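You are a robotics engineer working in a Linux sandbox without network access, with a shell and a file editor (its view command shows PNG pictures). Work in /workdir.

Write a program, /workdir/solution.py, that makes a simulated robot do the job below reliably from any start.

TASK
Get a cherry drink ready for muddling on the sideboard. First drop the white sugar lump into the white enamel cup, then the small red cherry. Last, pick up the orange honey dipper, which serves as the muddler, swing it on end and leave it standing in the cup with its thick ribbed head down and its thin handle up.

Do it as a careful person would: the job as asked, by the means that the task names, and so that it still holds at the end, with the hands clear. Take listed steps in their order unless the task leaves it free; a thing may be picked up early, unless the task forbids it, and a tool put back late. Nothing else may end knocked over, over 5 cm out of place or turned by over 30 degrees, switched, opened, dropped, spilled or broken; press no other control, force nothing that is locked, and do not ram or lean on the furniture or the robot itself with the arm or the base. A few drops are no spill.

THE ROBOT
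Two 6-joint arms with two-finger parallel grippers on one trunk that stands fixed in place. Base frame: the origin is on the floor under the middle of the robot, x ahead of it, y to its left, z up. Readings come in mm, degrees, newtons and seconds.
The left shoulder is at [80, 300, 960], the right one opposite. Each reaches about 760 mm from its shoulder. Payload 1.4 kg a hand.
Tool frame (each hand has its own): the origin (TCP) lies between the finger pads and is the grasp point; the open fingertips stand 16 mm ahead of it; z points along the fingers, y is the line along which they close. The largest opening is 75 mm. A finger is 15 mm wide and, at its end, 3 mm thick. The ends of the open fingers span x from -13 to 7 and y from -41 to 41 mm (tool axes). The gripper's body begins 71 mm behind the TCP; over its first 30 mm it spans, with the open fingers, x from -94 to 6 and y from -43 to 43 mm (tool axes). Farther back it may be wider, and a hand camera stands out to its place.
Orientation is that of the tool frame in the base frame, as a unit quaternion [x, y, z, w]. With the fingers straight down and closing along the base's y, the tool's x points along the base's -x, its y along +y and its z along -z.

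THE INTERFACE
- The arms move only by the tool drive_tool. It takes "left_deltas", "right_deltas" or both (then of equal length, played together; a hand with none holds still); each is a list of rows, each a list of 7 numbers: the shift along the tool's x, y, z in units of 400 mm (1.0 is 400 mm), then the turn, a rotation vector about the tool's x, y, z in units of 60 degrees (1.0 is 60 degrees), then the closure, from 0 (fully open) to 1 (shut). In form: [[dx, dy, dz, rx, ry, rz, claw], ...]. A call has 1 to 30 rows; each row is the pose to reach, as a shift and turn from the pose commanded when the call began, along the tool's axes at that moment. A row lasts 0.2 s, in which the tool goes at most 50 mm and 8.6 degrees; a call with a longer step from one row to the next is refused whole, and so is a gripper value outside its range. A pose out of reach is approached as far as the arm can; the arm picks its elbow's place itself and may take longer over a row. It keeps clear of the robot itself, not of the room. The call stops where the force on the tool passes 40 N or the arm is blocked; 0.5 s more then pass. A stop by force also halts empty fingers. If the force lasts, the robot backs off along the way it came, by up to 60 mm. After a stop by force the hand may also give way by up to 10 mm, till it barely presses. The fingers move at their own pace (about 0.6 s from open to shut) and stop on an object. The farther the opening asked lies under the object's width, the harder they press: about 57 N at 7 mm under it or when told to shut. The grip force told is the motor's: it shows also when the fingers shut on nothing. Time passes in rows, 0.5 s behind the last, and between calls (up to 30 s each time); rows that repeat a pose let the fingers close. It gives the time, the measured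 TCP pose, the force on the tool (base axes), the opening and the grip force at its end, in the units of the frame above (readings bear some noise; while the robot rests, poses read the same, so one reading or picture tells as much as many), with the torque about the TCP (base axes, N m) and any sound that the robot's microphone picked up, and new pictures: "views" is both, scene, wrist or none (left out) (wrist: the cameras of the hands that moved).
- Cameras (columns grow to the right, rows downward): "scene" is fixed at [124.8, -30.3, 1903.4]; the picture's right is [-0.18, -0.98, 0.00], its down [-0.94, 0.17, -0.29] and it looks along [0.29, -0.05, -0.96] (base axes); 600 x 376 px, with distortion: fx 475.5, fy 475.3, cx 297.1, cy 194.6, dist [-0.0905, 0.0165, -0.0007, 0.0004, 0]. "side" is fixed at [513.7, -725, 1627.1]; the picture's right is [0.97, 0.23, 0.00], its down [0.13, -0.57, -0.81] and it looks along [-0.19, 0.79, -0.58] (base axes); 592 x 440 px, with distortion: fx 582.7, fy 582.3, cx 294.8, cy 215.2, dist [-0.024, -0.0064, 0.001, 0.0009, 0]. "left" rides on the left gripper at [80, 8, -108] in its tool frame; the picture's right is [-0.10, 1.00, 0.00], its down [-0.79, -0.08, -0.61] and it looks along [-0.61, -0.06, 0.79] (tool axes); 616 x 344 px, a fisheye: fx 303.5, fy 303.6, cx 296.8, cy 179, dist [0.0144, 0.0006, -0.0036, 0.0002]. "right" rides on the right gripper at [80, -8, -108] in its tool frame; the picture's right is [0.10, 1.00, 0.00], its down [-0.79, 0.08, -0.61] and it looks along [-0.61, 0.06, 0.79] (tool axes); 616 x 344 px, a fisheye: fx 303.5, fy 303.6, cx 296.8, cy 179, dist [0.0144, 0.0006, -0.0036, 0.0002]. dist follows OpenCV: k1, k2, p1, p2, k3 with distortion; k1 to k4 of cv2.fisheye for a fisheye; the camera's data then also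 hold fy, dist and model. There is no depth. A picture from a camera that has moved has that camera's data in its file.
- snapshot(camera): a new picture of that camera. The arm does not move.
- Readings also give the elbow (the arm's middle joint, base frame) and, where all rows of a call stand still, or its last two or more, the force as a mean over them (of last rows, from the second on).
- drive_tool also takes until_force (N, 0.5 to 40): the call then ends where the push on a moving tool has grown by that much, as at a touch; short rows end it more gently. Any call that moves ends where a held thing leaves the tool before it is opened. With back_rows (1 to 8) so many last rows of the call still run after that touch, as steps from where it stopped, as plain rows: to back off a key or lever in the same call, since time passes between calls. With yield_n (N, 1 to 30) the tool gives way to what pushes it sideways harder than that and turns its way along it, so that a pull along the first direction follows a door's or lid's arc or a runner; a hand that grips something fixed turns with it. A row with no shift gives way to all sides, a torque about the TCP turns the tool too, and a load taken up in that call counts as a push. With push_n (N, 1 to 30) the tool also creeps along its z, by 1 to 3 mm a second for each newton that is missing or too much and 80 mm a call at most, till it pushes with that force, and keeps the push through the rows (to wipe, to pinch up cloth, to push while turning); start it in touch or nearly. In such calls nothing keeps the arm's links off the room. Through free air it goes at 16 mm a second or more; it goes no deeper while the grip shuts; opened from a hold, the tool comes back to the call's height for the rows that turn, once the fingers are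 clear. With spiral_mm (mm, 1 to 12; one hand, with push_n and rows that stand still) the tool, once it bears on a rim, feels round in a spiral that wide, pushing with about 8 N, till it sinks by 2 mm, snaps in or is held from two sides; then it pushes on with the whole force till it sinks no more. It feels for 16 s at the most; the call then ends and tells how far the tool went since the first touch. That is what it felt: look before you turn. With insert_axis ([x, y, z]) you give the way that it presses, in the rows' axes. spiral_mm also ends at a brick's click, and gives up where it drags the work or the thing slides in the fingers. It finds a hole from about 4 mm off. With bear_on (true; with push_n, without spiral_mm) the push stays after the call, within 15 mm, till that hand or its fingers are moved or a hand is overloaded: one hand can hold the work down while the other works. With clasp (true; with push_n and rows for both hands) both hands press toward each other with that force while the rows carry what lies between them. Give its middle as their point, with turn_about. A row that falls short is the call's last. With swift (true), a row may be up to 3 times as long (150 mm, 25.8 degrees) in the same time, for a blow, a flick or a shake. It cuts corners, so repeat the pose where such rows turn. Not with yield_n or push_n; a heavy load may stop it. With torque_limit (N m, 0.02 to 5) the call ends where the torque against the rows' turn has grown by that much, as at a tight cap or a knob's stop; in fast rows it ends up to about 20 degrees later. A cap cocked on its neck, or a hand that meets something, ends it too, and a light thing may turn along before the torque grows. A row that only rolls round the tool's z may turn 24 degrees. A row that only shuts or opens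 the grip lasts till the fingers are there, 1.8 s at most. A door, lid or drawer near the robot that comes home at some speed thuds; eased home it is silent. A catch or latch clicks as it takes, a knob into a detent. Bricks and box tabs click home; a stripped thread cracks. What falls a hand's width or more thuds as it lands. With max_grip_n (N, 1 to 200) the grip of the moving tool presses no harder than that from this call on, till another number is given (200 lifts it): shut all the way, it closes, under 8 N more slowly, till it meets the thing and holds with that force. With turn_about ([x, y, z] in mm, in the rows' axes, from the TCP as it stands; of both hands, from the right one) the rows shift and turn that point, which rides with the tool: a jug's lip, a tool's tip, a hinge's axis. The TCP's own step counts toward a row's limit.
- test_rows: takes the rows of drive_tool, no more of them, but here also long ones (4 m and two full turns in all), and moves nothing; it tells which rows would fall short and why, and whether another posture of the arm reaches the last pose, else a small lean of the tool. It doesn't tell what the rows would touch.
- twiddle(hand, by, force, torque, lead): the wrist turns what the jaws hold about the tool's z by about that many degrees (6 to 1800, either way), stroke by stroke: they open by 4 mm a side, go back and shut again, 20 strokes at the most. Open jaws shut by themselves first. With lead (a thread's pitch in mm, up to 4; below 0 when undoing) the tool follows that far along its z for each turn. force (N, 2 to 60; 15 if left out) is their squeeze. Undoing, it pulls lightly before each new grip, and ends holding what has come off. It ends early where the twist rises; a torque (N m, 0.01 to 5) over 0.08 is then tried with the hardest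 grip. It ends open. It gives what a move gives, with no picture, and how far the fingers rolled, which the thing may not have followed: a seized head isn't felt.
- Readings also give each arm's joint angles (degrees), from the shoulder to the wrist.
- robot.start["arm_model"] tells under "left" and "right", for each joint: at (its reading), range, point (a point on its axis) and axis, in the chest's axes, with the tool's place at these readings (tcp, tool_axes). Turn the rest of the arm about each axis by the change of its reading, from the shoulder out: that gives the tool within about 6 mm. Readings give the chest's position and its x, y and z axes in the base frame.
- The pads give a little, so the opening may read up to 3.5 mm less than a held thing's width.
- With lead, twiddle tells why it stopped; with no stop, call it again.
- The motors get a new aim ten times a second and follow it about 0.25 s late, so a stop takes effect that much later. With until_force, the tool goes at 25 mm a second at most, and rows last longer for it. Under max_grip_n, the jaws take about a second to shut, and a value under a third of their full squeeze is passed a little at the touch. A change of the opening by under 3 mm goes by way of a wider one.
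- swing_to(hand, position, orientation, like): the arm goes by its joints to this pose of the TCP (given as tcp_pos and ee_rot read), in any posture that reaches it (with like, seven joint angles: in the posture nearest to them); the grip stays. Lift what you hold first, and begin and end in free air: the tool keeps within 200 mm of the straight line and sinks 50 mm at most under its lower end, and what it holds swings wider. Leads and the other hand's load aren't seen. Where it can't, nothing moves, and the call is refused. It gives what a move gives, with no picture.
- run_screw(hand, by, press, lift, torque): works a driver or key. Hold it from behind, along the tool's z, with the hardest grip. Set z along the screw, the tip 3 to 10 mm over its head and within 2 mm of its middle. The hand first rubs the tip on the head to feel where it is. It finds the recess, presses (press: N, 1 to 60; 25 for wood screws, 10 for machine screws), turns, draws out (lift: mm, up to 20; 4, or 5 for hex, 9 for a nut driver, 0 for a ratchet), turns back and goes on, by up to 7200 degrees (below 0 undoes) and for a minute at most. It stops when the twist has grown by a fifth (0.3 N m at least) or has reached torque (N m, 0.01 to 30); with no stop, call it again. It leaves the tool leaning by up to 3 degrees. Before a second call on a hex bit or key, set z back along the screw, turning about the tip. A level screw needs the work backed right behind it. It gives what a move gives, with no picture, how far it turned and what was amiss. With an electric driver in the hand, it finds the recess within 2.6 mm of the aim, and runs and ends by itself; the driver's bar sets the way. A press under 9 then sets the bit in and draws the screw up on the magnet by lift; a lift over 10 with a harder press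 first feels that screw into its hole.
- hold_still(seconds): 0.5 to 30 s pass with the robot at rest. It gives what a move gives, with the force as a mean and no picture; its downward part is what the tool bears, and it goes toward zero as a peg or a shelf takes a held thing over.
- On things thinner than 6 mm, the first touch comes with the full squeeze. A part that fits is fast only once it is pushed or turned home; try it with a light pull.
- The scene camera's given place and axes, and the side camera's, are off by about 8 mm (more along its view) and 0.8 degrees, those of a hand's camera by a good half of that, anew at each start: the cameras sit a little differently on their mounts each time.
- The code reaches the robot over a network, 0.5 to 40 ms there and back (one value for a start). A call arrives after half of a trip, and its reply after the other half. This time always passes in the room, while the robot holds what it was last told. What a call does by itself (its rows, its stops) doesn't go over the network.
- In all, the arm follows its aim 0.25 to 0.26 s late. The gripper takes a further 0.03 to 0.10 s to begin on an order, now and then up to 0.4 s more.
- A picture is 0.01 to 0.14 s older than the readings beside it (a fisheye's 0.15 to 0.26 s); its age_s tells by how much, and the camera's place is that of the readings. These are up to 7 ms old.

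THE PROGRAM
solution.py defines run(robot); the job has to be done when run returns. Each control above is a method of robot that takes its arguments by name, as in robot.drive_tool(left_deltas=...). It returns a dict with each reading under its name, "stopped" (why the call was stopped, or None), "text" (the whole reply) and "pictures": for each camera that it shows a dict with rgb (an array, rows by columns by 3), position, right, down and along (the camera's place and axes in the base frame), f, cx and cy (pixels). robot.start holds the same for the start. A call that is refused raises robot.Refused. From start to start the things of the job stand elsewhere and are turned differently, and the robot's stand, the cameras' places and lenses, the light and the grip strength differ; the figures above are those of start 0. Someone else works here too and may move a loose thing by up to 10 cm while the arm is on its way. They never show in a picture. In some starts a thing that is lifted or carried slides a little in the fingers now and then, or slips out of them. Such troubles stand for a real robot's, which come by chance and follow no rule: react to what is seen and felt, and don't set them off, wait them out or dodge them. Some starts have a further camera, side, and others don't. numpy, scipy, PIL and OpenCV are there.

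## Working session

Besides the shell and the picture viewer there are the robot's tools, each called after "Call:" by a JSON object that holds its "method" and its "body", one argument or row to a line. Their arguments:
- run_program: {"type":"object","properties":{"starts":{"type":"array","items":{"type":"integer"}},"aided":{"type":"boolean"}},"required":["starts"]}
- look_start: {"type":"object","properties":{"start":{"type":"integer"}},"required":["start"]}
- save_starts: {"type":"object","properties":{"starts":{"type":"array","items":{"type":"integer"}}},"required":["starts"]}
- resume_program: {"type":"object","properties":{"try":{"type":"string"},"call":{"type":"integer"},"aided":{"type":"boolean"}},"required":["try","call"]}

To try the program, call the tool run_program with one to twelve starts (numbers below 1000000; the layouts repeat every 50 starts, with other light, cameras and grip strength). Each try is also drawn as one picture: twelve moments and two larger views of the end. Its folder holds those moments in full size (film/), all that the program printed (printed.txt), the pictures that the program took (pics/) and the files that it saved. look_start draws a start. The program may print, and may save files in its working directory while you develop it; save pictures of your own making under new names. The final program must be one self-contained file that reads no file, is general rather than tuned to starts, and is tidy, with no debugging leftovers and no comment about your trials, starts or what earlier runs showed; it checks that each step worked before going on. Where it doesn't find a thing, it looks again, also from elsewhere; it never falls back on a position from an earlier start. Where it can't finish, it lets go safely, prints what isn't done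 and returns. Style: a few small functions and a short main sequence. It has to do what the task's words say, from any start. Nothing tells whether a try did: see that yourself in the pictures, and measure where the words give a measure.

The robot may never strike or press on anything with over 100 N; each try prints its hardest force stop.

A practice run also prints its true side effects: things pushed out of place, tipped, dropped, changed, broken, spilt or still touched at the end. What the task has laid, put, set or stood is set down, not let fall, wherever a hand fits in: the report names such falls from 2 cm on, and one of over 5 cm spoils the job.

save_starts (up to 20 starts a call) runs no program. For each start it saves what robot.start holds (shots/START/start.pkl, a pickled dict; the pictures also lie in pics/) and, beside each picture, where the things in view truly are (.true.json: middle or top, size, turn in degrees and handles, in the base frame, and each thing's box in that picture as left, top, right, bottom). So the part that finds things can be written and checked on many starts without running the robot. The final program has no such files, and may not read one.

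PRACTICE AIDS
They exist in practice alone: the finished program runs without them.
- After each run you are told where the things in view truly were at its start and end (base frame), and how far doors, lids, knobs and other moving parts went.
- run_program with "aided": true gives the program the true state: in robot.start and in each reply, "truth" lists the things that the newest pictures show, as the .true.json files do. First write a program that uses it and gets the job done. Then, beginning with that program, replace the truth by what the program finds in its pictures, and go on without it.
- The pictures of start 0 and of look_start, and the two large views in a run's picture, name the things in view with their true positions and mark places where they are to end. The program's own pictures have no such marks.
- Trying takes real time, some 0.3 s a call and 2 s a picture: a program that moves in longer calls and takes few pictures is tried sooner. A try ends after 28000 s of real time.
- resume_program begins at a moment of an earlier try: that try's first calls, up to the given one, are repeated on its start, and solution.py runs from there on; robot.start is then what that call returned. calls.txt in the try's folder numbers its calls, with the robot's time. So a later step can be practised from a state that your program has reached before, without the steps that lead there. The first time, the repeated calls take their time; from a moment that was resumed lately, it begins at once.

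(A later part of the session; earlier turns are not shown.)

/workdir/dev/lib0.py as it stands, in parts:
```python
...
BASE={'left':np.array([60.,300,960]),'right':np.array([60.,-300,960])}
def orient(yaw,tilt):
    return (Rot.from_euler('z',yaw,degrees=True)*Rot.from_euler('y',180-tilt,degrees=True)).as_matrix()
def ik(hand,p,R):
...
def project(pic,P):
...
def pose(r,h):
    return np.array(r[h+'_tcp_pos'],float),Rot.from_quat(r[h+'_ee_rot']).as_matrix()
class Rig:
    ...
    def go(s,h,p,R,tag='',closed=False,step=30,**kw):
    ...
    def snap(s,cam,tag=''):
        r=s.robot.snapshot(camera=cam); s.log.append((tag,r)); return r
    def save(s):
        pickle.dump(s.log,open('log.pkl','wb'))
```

```bash
cd /workdir; ls runs/003_start0 runs/003_start0/pics | head -80; grep -v -e '^ik' -e '^ ' runs/003_start0/printed.txt | head -24; head -c 600 runs/003_start0/calls.txt
```

```text
runs/003_start0:
calls.txt
film
film.png
log.pkl
pics
printed.txt
solution.py

runs/003_start0/pics:
000_left.json
000_left.png
000_right.json
000_right.png
000_scene.json
000_scene.png
000_side.json
000_side.png
001_left.json
001_left.png
005_left.json
005_left.png
006_left.json
006_left.png
011_left.json
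011_left.png
012_left.json
012_left.png
013_left.json
013_left.png
017_left.json
017_left.png
018_side.json
018_side.png
019_scene.json
019_scene.png
020_left.json
020_left.png
021_left.json
021_left.png
025_left.json
025_left.png
026_side.json
026_side.png
027_scene.json
027_scene.png
028_left.json
028_left.png
030_left.json
030_left.png
032_left.json
032_left.png
033_left.json
033_left.png
034_side.json
034_side.png
<class 'list'> ['sugar lump', 'enamel cup', 'cherry', 'honey dipper', 'boiled potato', 'ricer saucer', 'potato ricer', 'left sideboard drawer', 'boiled potato dish', 'potato ricer lever', 'right sideboard drawer']
s1 left t 1.4 err [-1.6  1.3  3.5] [ 0.1 -0.3  0.1] F [-4.8, 1.3, 0.3] w 75.0 stop None
s2 left t 2.3 err [0.5 0.7 4.8] [ 0.1 -0.6  0.1] F [-0.8, -0.2, 2.0] w 75.0 stop None
s2+ left t 3.1 err [-0.2  0.6 -0.3] [-0.   0.1 -0. ] F [-1.8, 0.6, 0.6] w 75.0 stop None
s2+ left t 3.8 err [-0.1  0.1 -0.5] [-0.   0.1 -0. ] F [-1.1, 1.1, 0.9] w 75.0 stop None
s2+ left t 4.5 err [-0.1  0.1 -0.5] [-0.   0.1 -0. ] F [-1.2, 0.5, 0.6] w 75.0 stop None
c1 left t 6.1 err [-1.2 -0.3  1.8] [-0.4 -0.1  0.1] F [-8.9, 3.4, -6.0] w 75.0 stop None
c2 left t 7.2 err [ 1.8 -0.3  6.5] [-0.2 -0.5  0.1] F [-0.2, 0.3, 2.8] w 75.0 stop None
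c2+ left t 8.2 err [-1.3 -0.  -1.8] [ 0.   0.  -0.1] F [-1.8, 1.1, -0.4] w 75.0 stop None
c2+ left t 8.9 err [-1.   0.6 -1.8] [ 0.   0.  -0.1] F [-3.5, 0.6, -0.8] w 75.0 stop None
c2+ left t 9.7 err [-0.6  0.5 -0.2] [ 0.   0.  -0.1] F [-6.1, 1.9, -2.8] w 75.0 stop None
c3 left t 11.0 err [ 0.1  0.8 -4.1] [ 0.1  0.5 -0.2] F [4.2, -1.2, 0.7] w 75.0 stop None
u1 left t 12.3 err [-4.3 11.4 -5.6] [0.3 1.1 0.9] F [-5.5, 4.0, -0.7] w 75.0 stop None
u2 left t 13.5 err [-0.6 10.  -0.6] [-0.7 -0.4  1. ] F [-9.2, 5.5, -5.0] w 75.0 stop None
u2+ left t 14.2 err [-1.4  1.   4.1] [-0.  -0.2  0.2] F [-11.1, 7.5, -6.3] w 75.0 stop None
u2+ left t 15.0 err [-0.5  0.8  1.8] [ 0.2 -0.2  0. ] F [-1.6, 1.9, 1.6] w 75.0 stop None
d1 left t 17.0 err [ 0.1  8.1 -1.4] [-0.1 -0.5  1.1] F [0.4, -0.1, -0.6] w 75.0 stop None
d2 left t 18.3 err [-0.4  6.  -4.7] [0.5 0.4 1. ] F [6.4, -6.6, 3.3] w 75.0 stop None
d3 left t 19.7 err [-0.6  6.4 -4.5] [0.  0.4 1. ] F [5.4, -5.1, 1.2] w 75.0 stop None
d3+ left t 20.4 err [-1.   3.4 -0.4] [-0.  -0.   0.3] F [-1.3, 2.8, -1.4] w 75.0 stop None
d3+ left t 21.2 err [ 0.6 -1.8  3.9] [-0.4 -0.4  0.2] F [-4.3, 5.8, -1.1] w 75.0 stop None
d1 left t 23.1 err [-1.3  8.5  0.4] [-0.2 -0.6  0.5] F [-7.6, 8.7, -6.6] w 75.0 stop None
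home left t 25.6 err [-4.2  8.2 -4.1] [0.2 0.2 0.8] F [-0.8, 0.0, -0.6] w 75.0 stop None
grip left t 26.5 err [-4.1  8.4 -4.1] [0.2 0.1 0.8] F [2.6, -1.1, 2.8] w 53.0 stop None
1 1.4 s drive_tool
2 2.3 s drive_tool
3 3.1 s drive_tool
4 3.8 s drive_tool
5 4.5 s drive_tool
6 6.1 s drive_tool
7 7.2 s drive_tool
8 8.2 s drive_tool
9 8.9 s drive_tool
10 9.7 s drive_tool
11 11.0 s drive_tool
12 12.3 s drive_tool
13 13.5 s drive_tool
14 14.2 s drive_tool
15 15.0 s drive_tool
16 15.0 s snapshot
17 15.1 s snapshot
18 17.0 s drive_tool
19 18.3 s drive_tool
20 19.7 s drive_tool
21 20.4 s drive_tool
22 21.2 s drive_tool
23 21.2 s snapshot
24 21.3 s snapshot
25 23.1 s drive_tool
26 25.6 s drive_tool
27 26.5 s drive_tool
28 27.5 s drive_tool
29 28.4 s drive_tool
30 28.5 s snapshot
```

View /workdir/runs/003_start0/film.png

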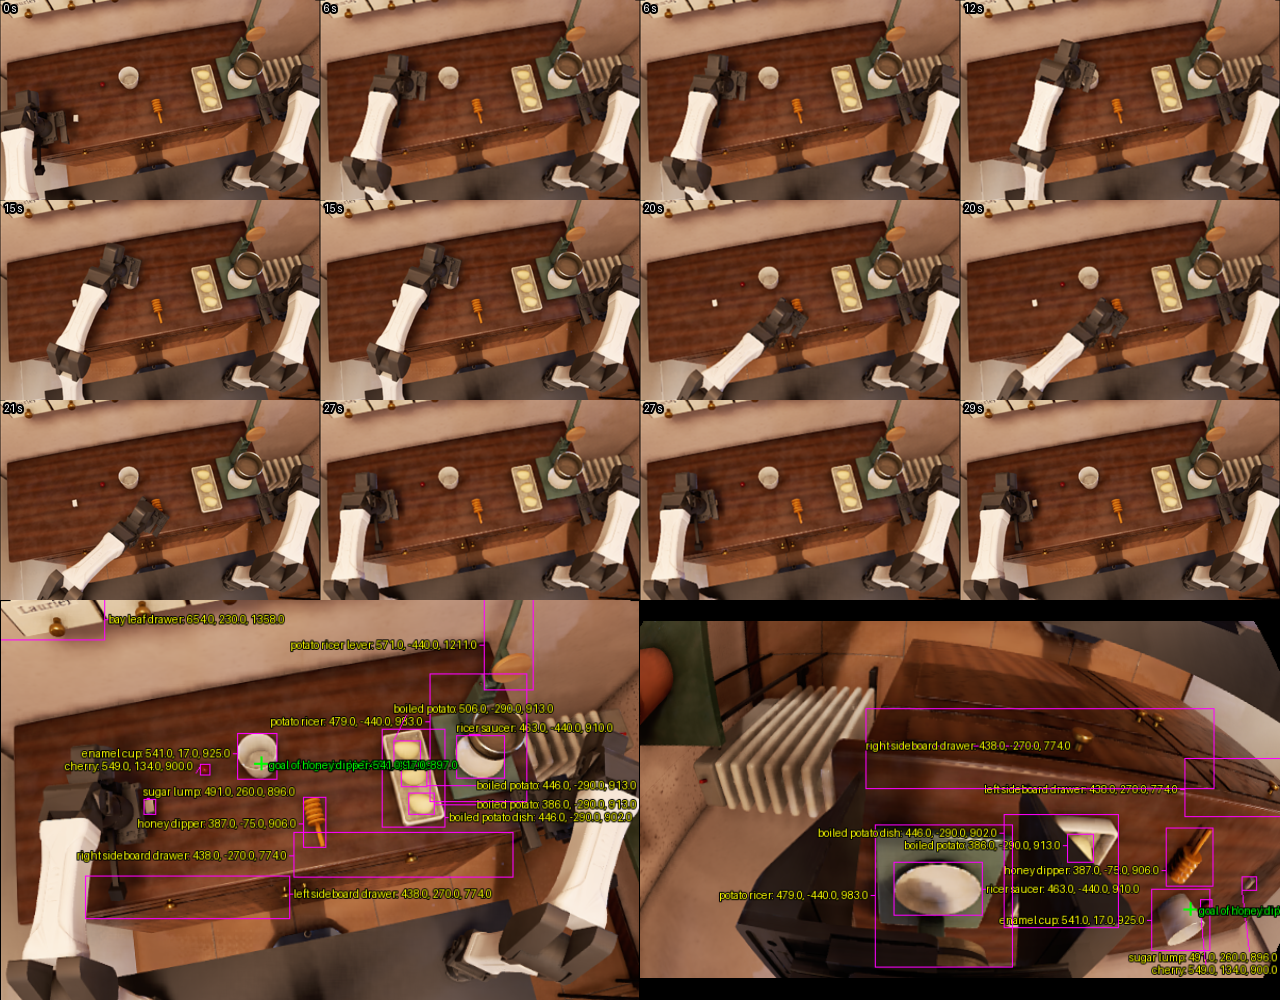

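```bash
cd /workdir; cat > dev/mont.py <<'E'
import sys,cv2,numpy as np,os
def mont(files,out,cols=3,size=None,rot=True,labels=None):
    ims=[]
    for k,f in enumerate(files):
        im=cv2.imread(f) if isinstance(f,str) else f.copy()
        if isinstance(f,str) and rot and ('left' in f or 'right' in f): im=np.ascontiguousarray(im[::-1,::-1])
        if size is None: size=(im.shape[1],im.shape[0])
        s=min(size[0]/im.shape[1],size[1]/im.shape[0]); im=cv2.resize(im,None,fx=s,fy=s,interpolation=cv2.INTER_AREA if s<1 else cv2.INTER_CUBIC)
        c=np.zeros((size[1],size[0],3),np.uint8); c[:im.shape[0],:im.shape[1]]=im[:size[1],:size[0]]
        lab=labels[k] if labels else (os.path.basename(f)[:-4] if isinstance(f,str) else str(k))
        cv2.putText(c,lab,(3,14),0,.5,(0,255,0),1); ims.append(c)
    while len(ims)%cols: ims.append(np.zeros_like(ims[0]))
    cv2.imwrite(out,np.vstack([np.hstack(ims[r:r+cols]) for r in range(0,len(ims),cols)]),[cv2.IMWRITE_JPEG_QUALITY,90])
if __name__=='__main__':
    d=sys.argv[1]; import glob
    fs=[glob.glob(f'{d}/pics/{int(a):03d}_*.png')[0] for a in sys.argv[2:]]
    mont(fs,'/workdir/dev/a.jpg',size=(616,344))
E
python3 dev/mont.py runs/003_start0 1 5 11 13 17 20 21 25 30 32 33 26
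```

```text
(no output)
```

View /workdir/dev/a.jpg

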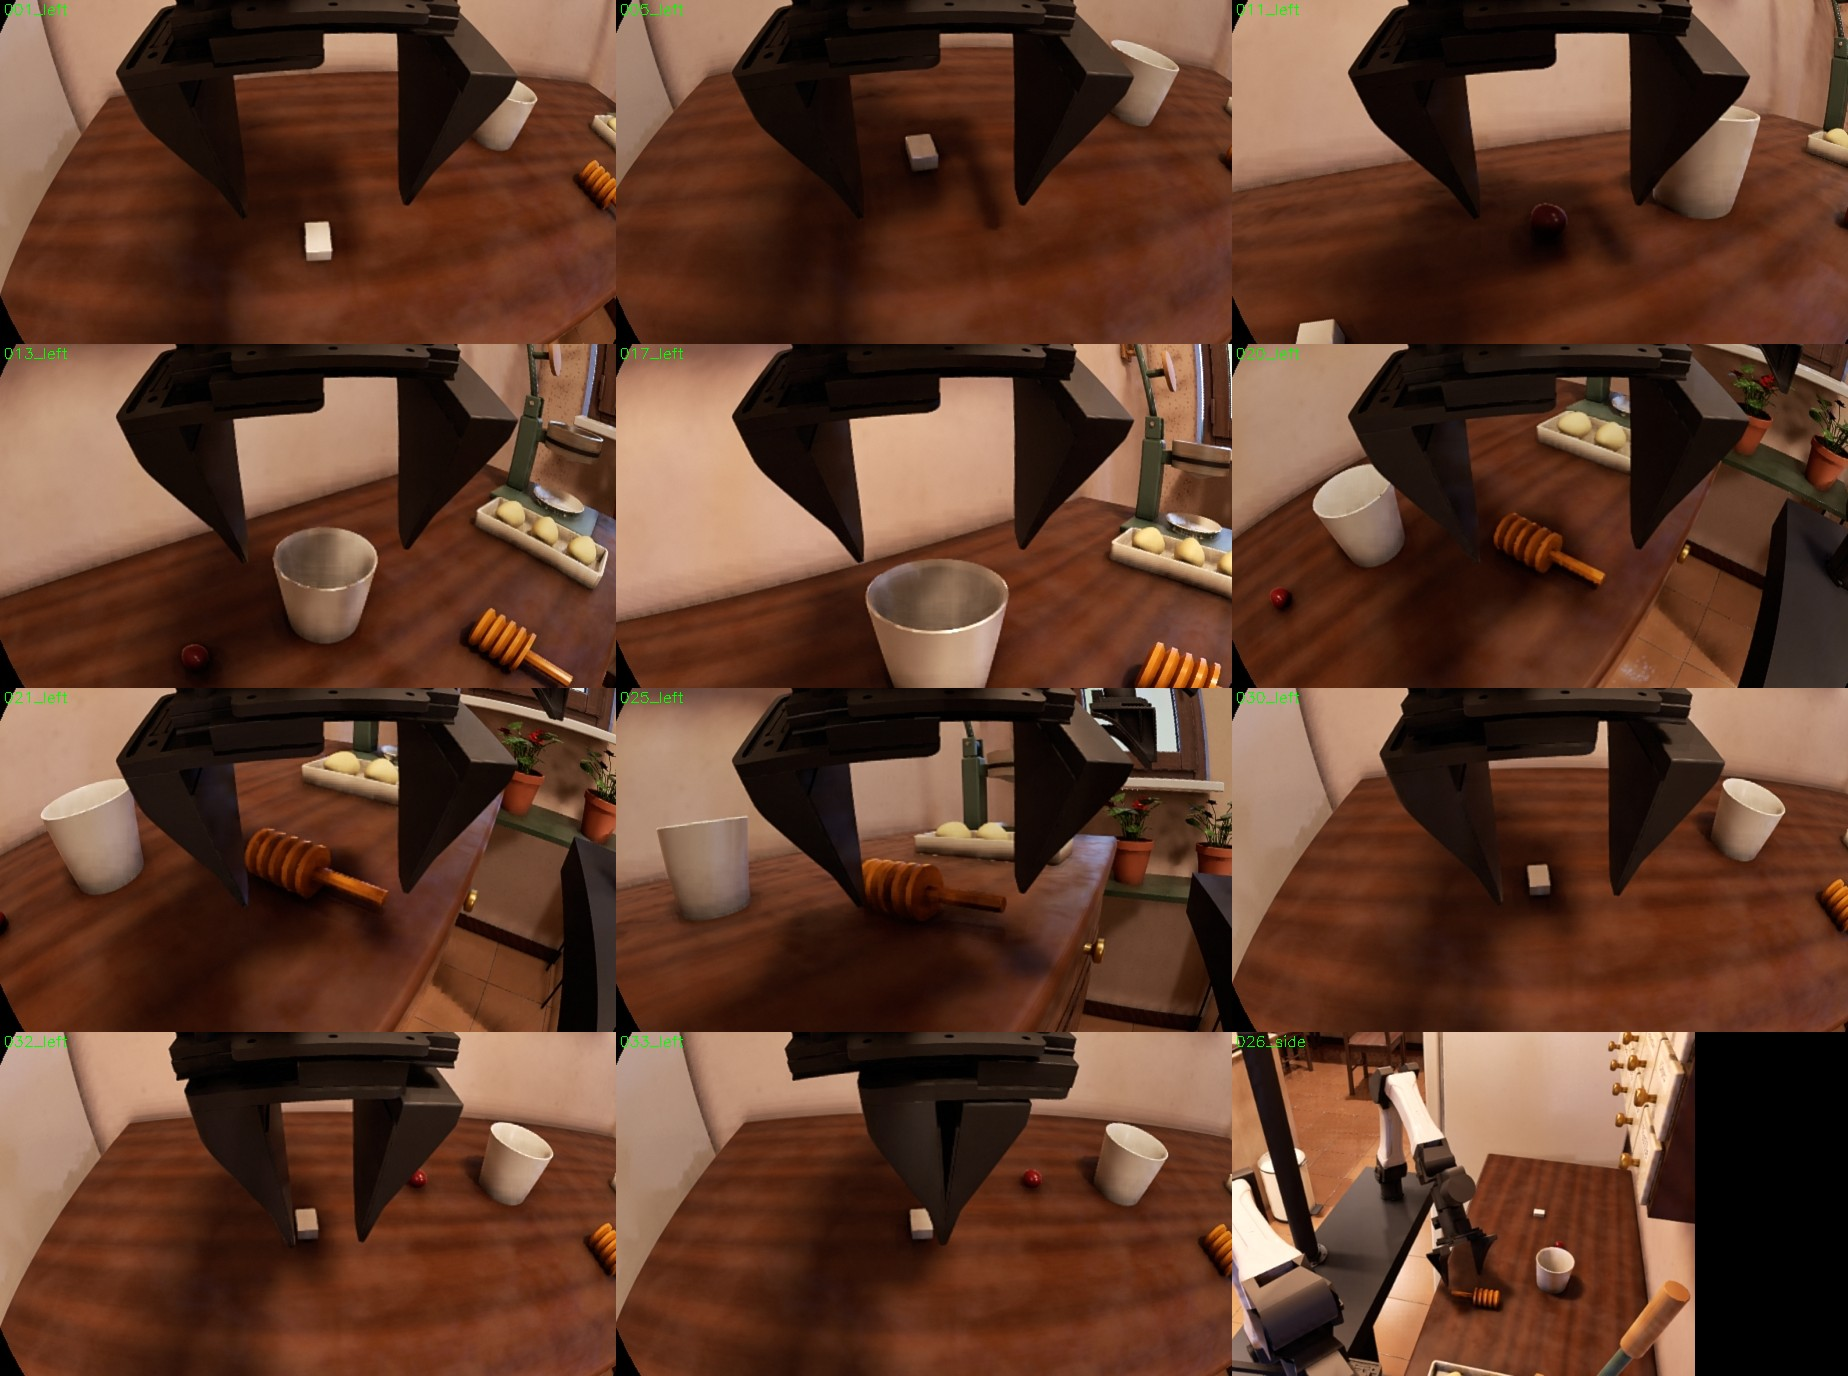

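```bash
cd /workdir; python3 - <<'E'
import sys; sys.path.insert(0,'dev')
from lib0 import *
from mont import mont
log=pickle.load(open('runs/003_start0/log.pkl','rb'))
ims=[]
def up(im,x,y,w=200,h=130): 
    c=im[y:y+h,x:x+w].astype(float)/255
    return (255*c**.7).astype(np.uint8)
for n,(x,y) in (('021',(220,120)),('025',(220,140)),('013',(416,214)),('011',(220,150)),('013',(230,175)),('017',(230,200))):
    im=cv2.imread(f'runs/003_start0/pics/{n}_left.png')[::-1,::-1]
    ims.append(up(im,x,y))
mont(ims,'dev/a.jpg',size=(600,390))
for tag,r in log:
    if 'left' in r.get('pictures',{}):
        p=r['pictures']['left']; out=[]
        for t in r['truth']:
            if t['name'] in('sugar lump','cherry','enamel cup'):
                uv=project(p,t['centre']); out.append((t['name'][:3],np.round(uv).tolist(),t.get('box')))
        print(tag,out)
print(log[1][1]['truth'][0])
E
```

```text
start [('sug', [270.0, 190.0], None), ('ena', [119.0, 275.0], None), ('che', [194.0, 266.0], None)]
s1 [('sug', [297.0, 115.0], None), ('ena', [116.0, 252.0], None), ('che', [205.0, 230.0], None)]
s2+ [('sug', [314.0, 207.0], None), ('ena', [96.0, 282.0], None), ('che', [193.0, 262.0], None)]
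c1 [('sug', [446.0, 28.0], None), ('ena', [185.0, 188.0], None), ('che', [304.0, 134.0], None)]
c2+ [('sug', [530.0, 3.0], None), ('ena', [147.0, 208.0], None), ('che', [298.0, 140.0], None)]
c3 [('sug', [435.0, 17.0], None), ('ena', [186.0, 177.0], None), ('che', [301.0, 123.0], None)]
u1 [('sug', [539.0, -55.0], None), ('ena', [292.0, 139.0], None), ('che', [419.0, 65.0], None)]
u2+ [('sug', [623.0, -140.0], None), ('ena', [292.0, 65.0], None), ('che', [465.0, -28.0], None)]
d1 [('sug', [617.0, -25.0], None), ('ena', [478.0, 174.0], None), ('che', [557.0, 92.0], None)]
d2 [('sug', [695.0, -10.0], None), ('ena', [512.0, 198.0], None), ('che', [611.0, 110.0], None)]
d3+ [('sug', [758.0, 43.0], None), ('ena', [520.0, 174.0], None), ('che', [639.0, 111.0], None)]
d1 [('sug', [616.0, -27.0], None), ('ena', [478.0, 172.0], None), ('che', [557.0, 90.0], None)]
grip [('sug', [306.0, 165.0], None), ('ena', [99.0, 230.0], None), ('che', [193.0, 214.0], None)]
grip [('sug', [306.0, 165.0], None), ('ena', [99.0, 230.0], None), ('che', [193.0, 214.0], None)]
grip [('sug', [307.0, 165.0], None), ('ena', [100.0, 229.0], None), ('che', [194.0, 214.0], None)]
{'name': 'sugar lump', 'centre': [425.0, 262.0, 896.0], 'size': [18.0, 27.0, 12.0], 'yaw': -97.0, 'tilt': 0, 'foot_top_z': [890.0, 902.0]}
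```

View /workdir/dev/a.jpg

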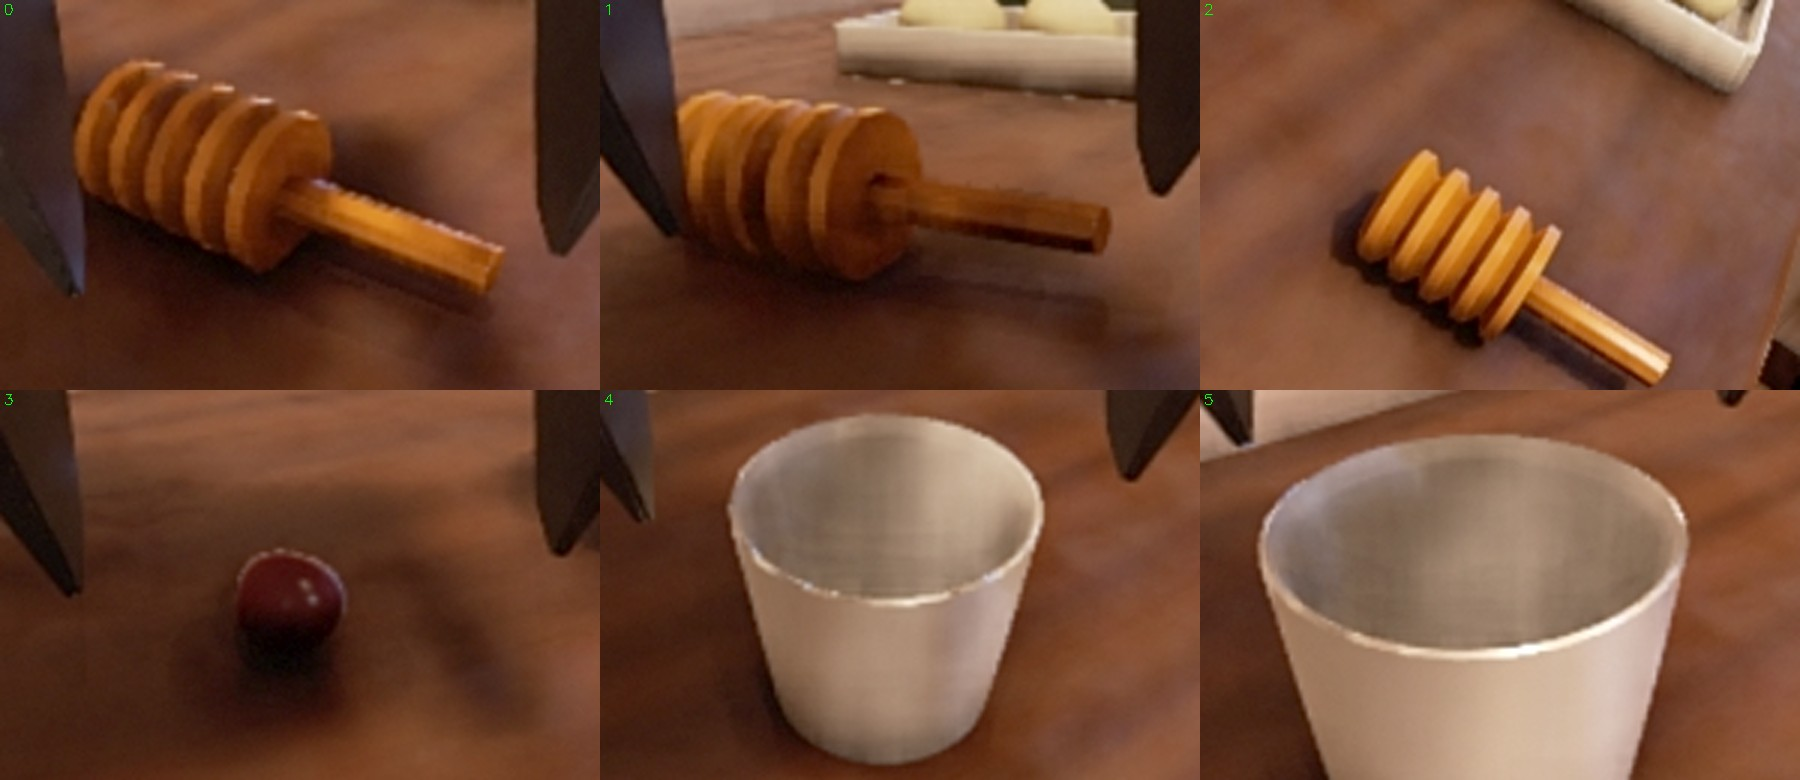

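```bash
cd /workdir; cat > dev/e2.py <<'E'
def run(robot):
    g=Rig(robot); T={t['name']:t for t in robot.start['truth']}
    U=np.array(T['enamel cup']['centre'])
    for h in BASE:
        p,R=pose(g.r,h); g.go(h,[p[0],p[1],max(p[2],1000)],R,'up')
    for h,sg in (('left',1),('right',-1)):
        home=pose(g.r,h)
        g.go(h,[300,sg*280,1020],orient(0,15),'mid')
        a0=np.degrees(np.arctan2(U[1]-BASE[h][1],U[0]-BASE[h][0]))
        for r,da,z,dy,t in [(300,0,1010,0,10),(400,0,1000,0,15),(400,0,1000,0,30),(400,0,1000,0,50),(400,0,1000,0,65),(470,0,1010,0,35),(560,0,1010,0,45),(450,-sg*12,1010,sg*25,30),(420,sg*15,1010,-sg*45,25),(380,sg*25,1010,-sg*80,10),(380,sg*25,1010,-sg*80,-15),(400,0,1000,0,30)]:
            a=a0+da; p=BASE[h]*[1,1,0]+[r*np.cos(np.radians(a)),r*np.sin(np.radians(a)),z]
            q=ik(h,p,orient(a+dy,t))
            if q is None or abs(q[3])>86: print('skip',r,dy,t); continue
            g.go(h,p,orient(a+dy,t),'look',step=40)
            g.go(h,p,orient(a+dy,t),'look',views='wrist')
        g.go(h,[280,sg*300,1020],orient(0,10),'home',step=40)
    g.snap('scene')
    g.save()
E
cat dev/lib0.py dev/e2.py > solution.py
```

```text
(no output)
```

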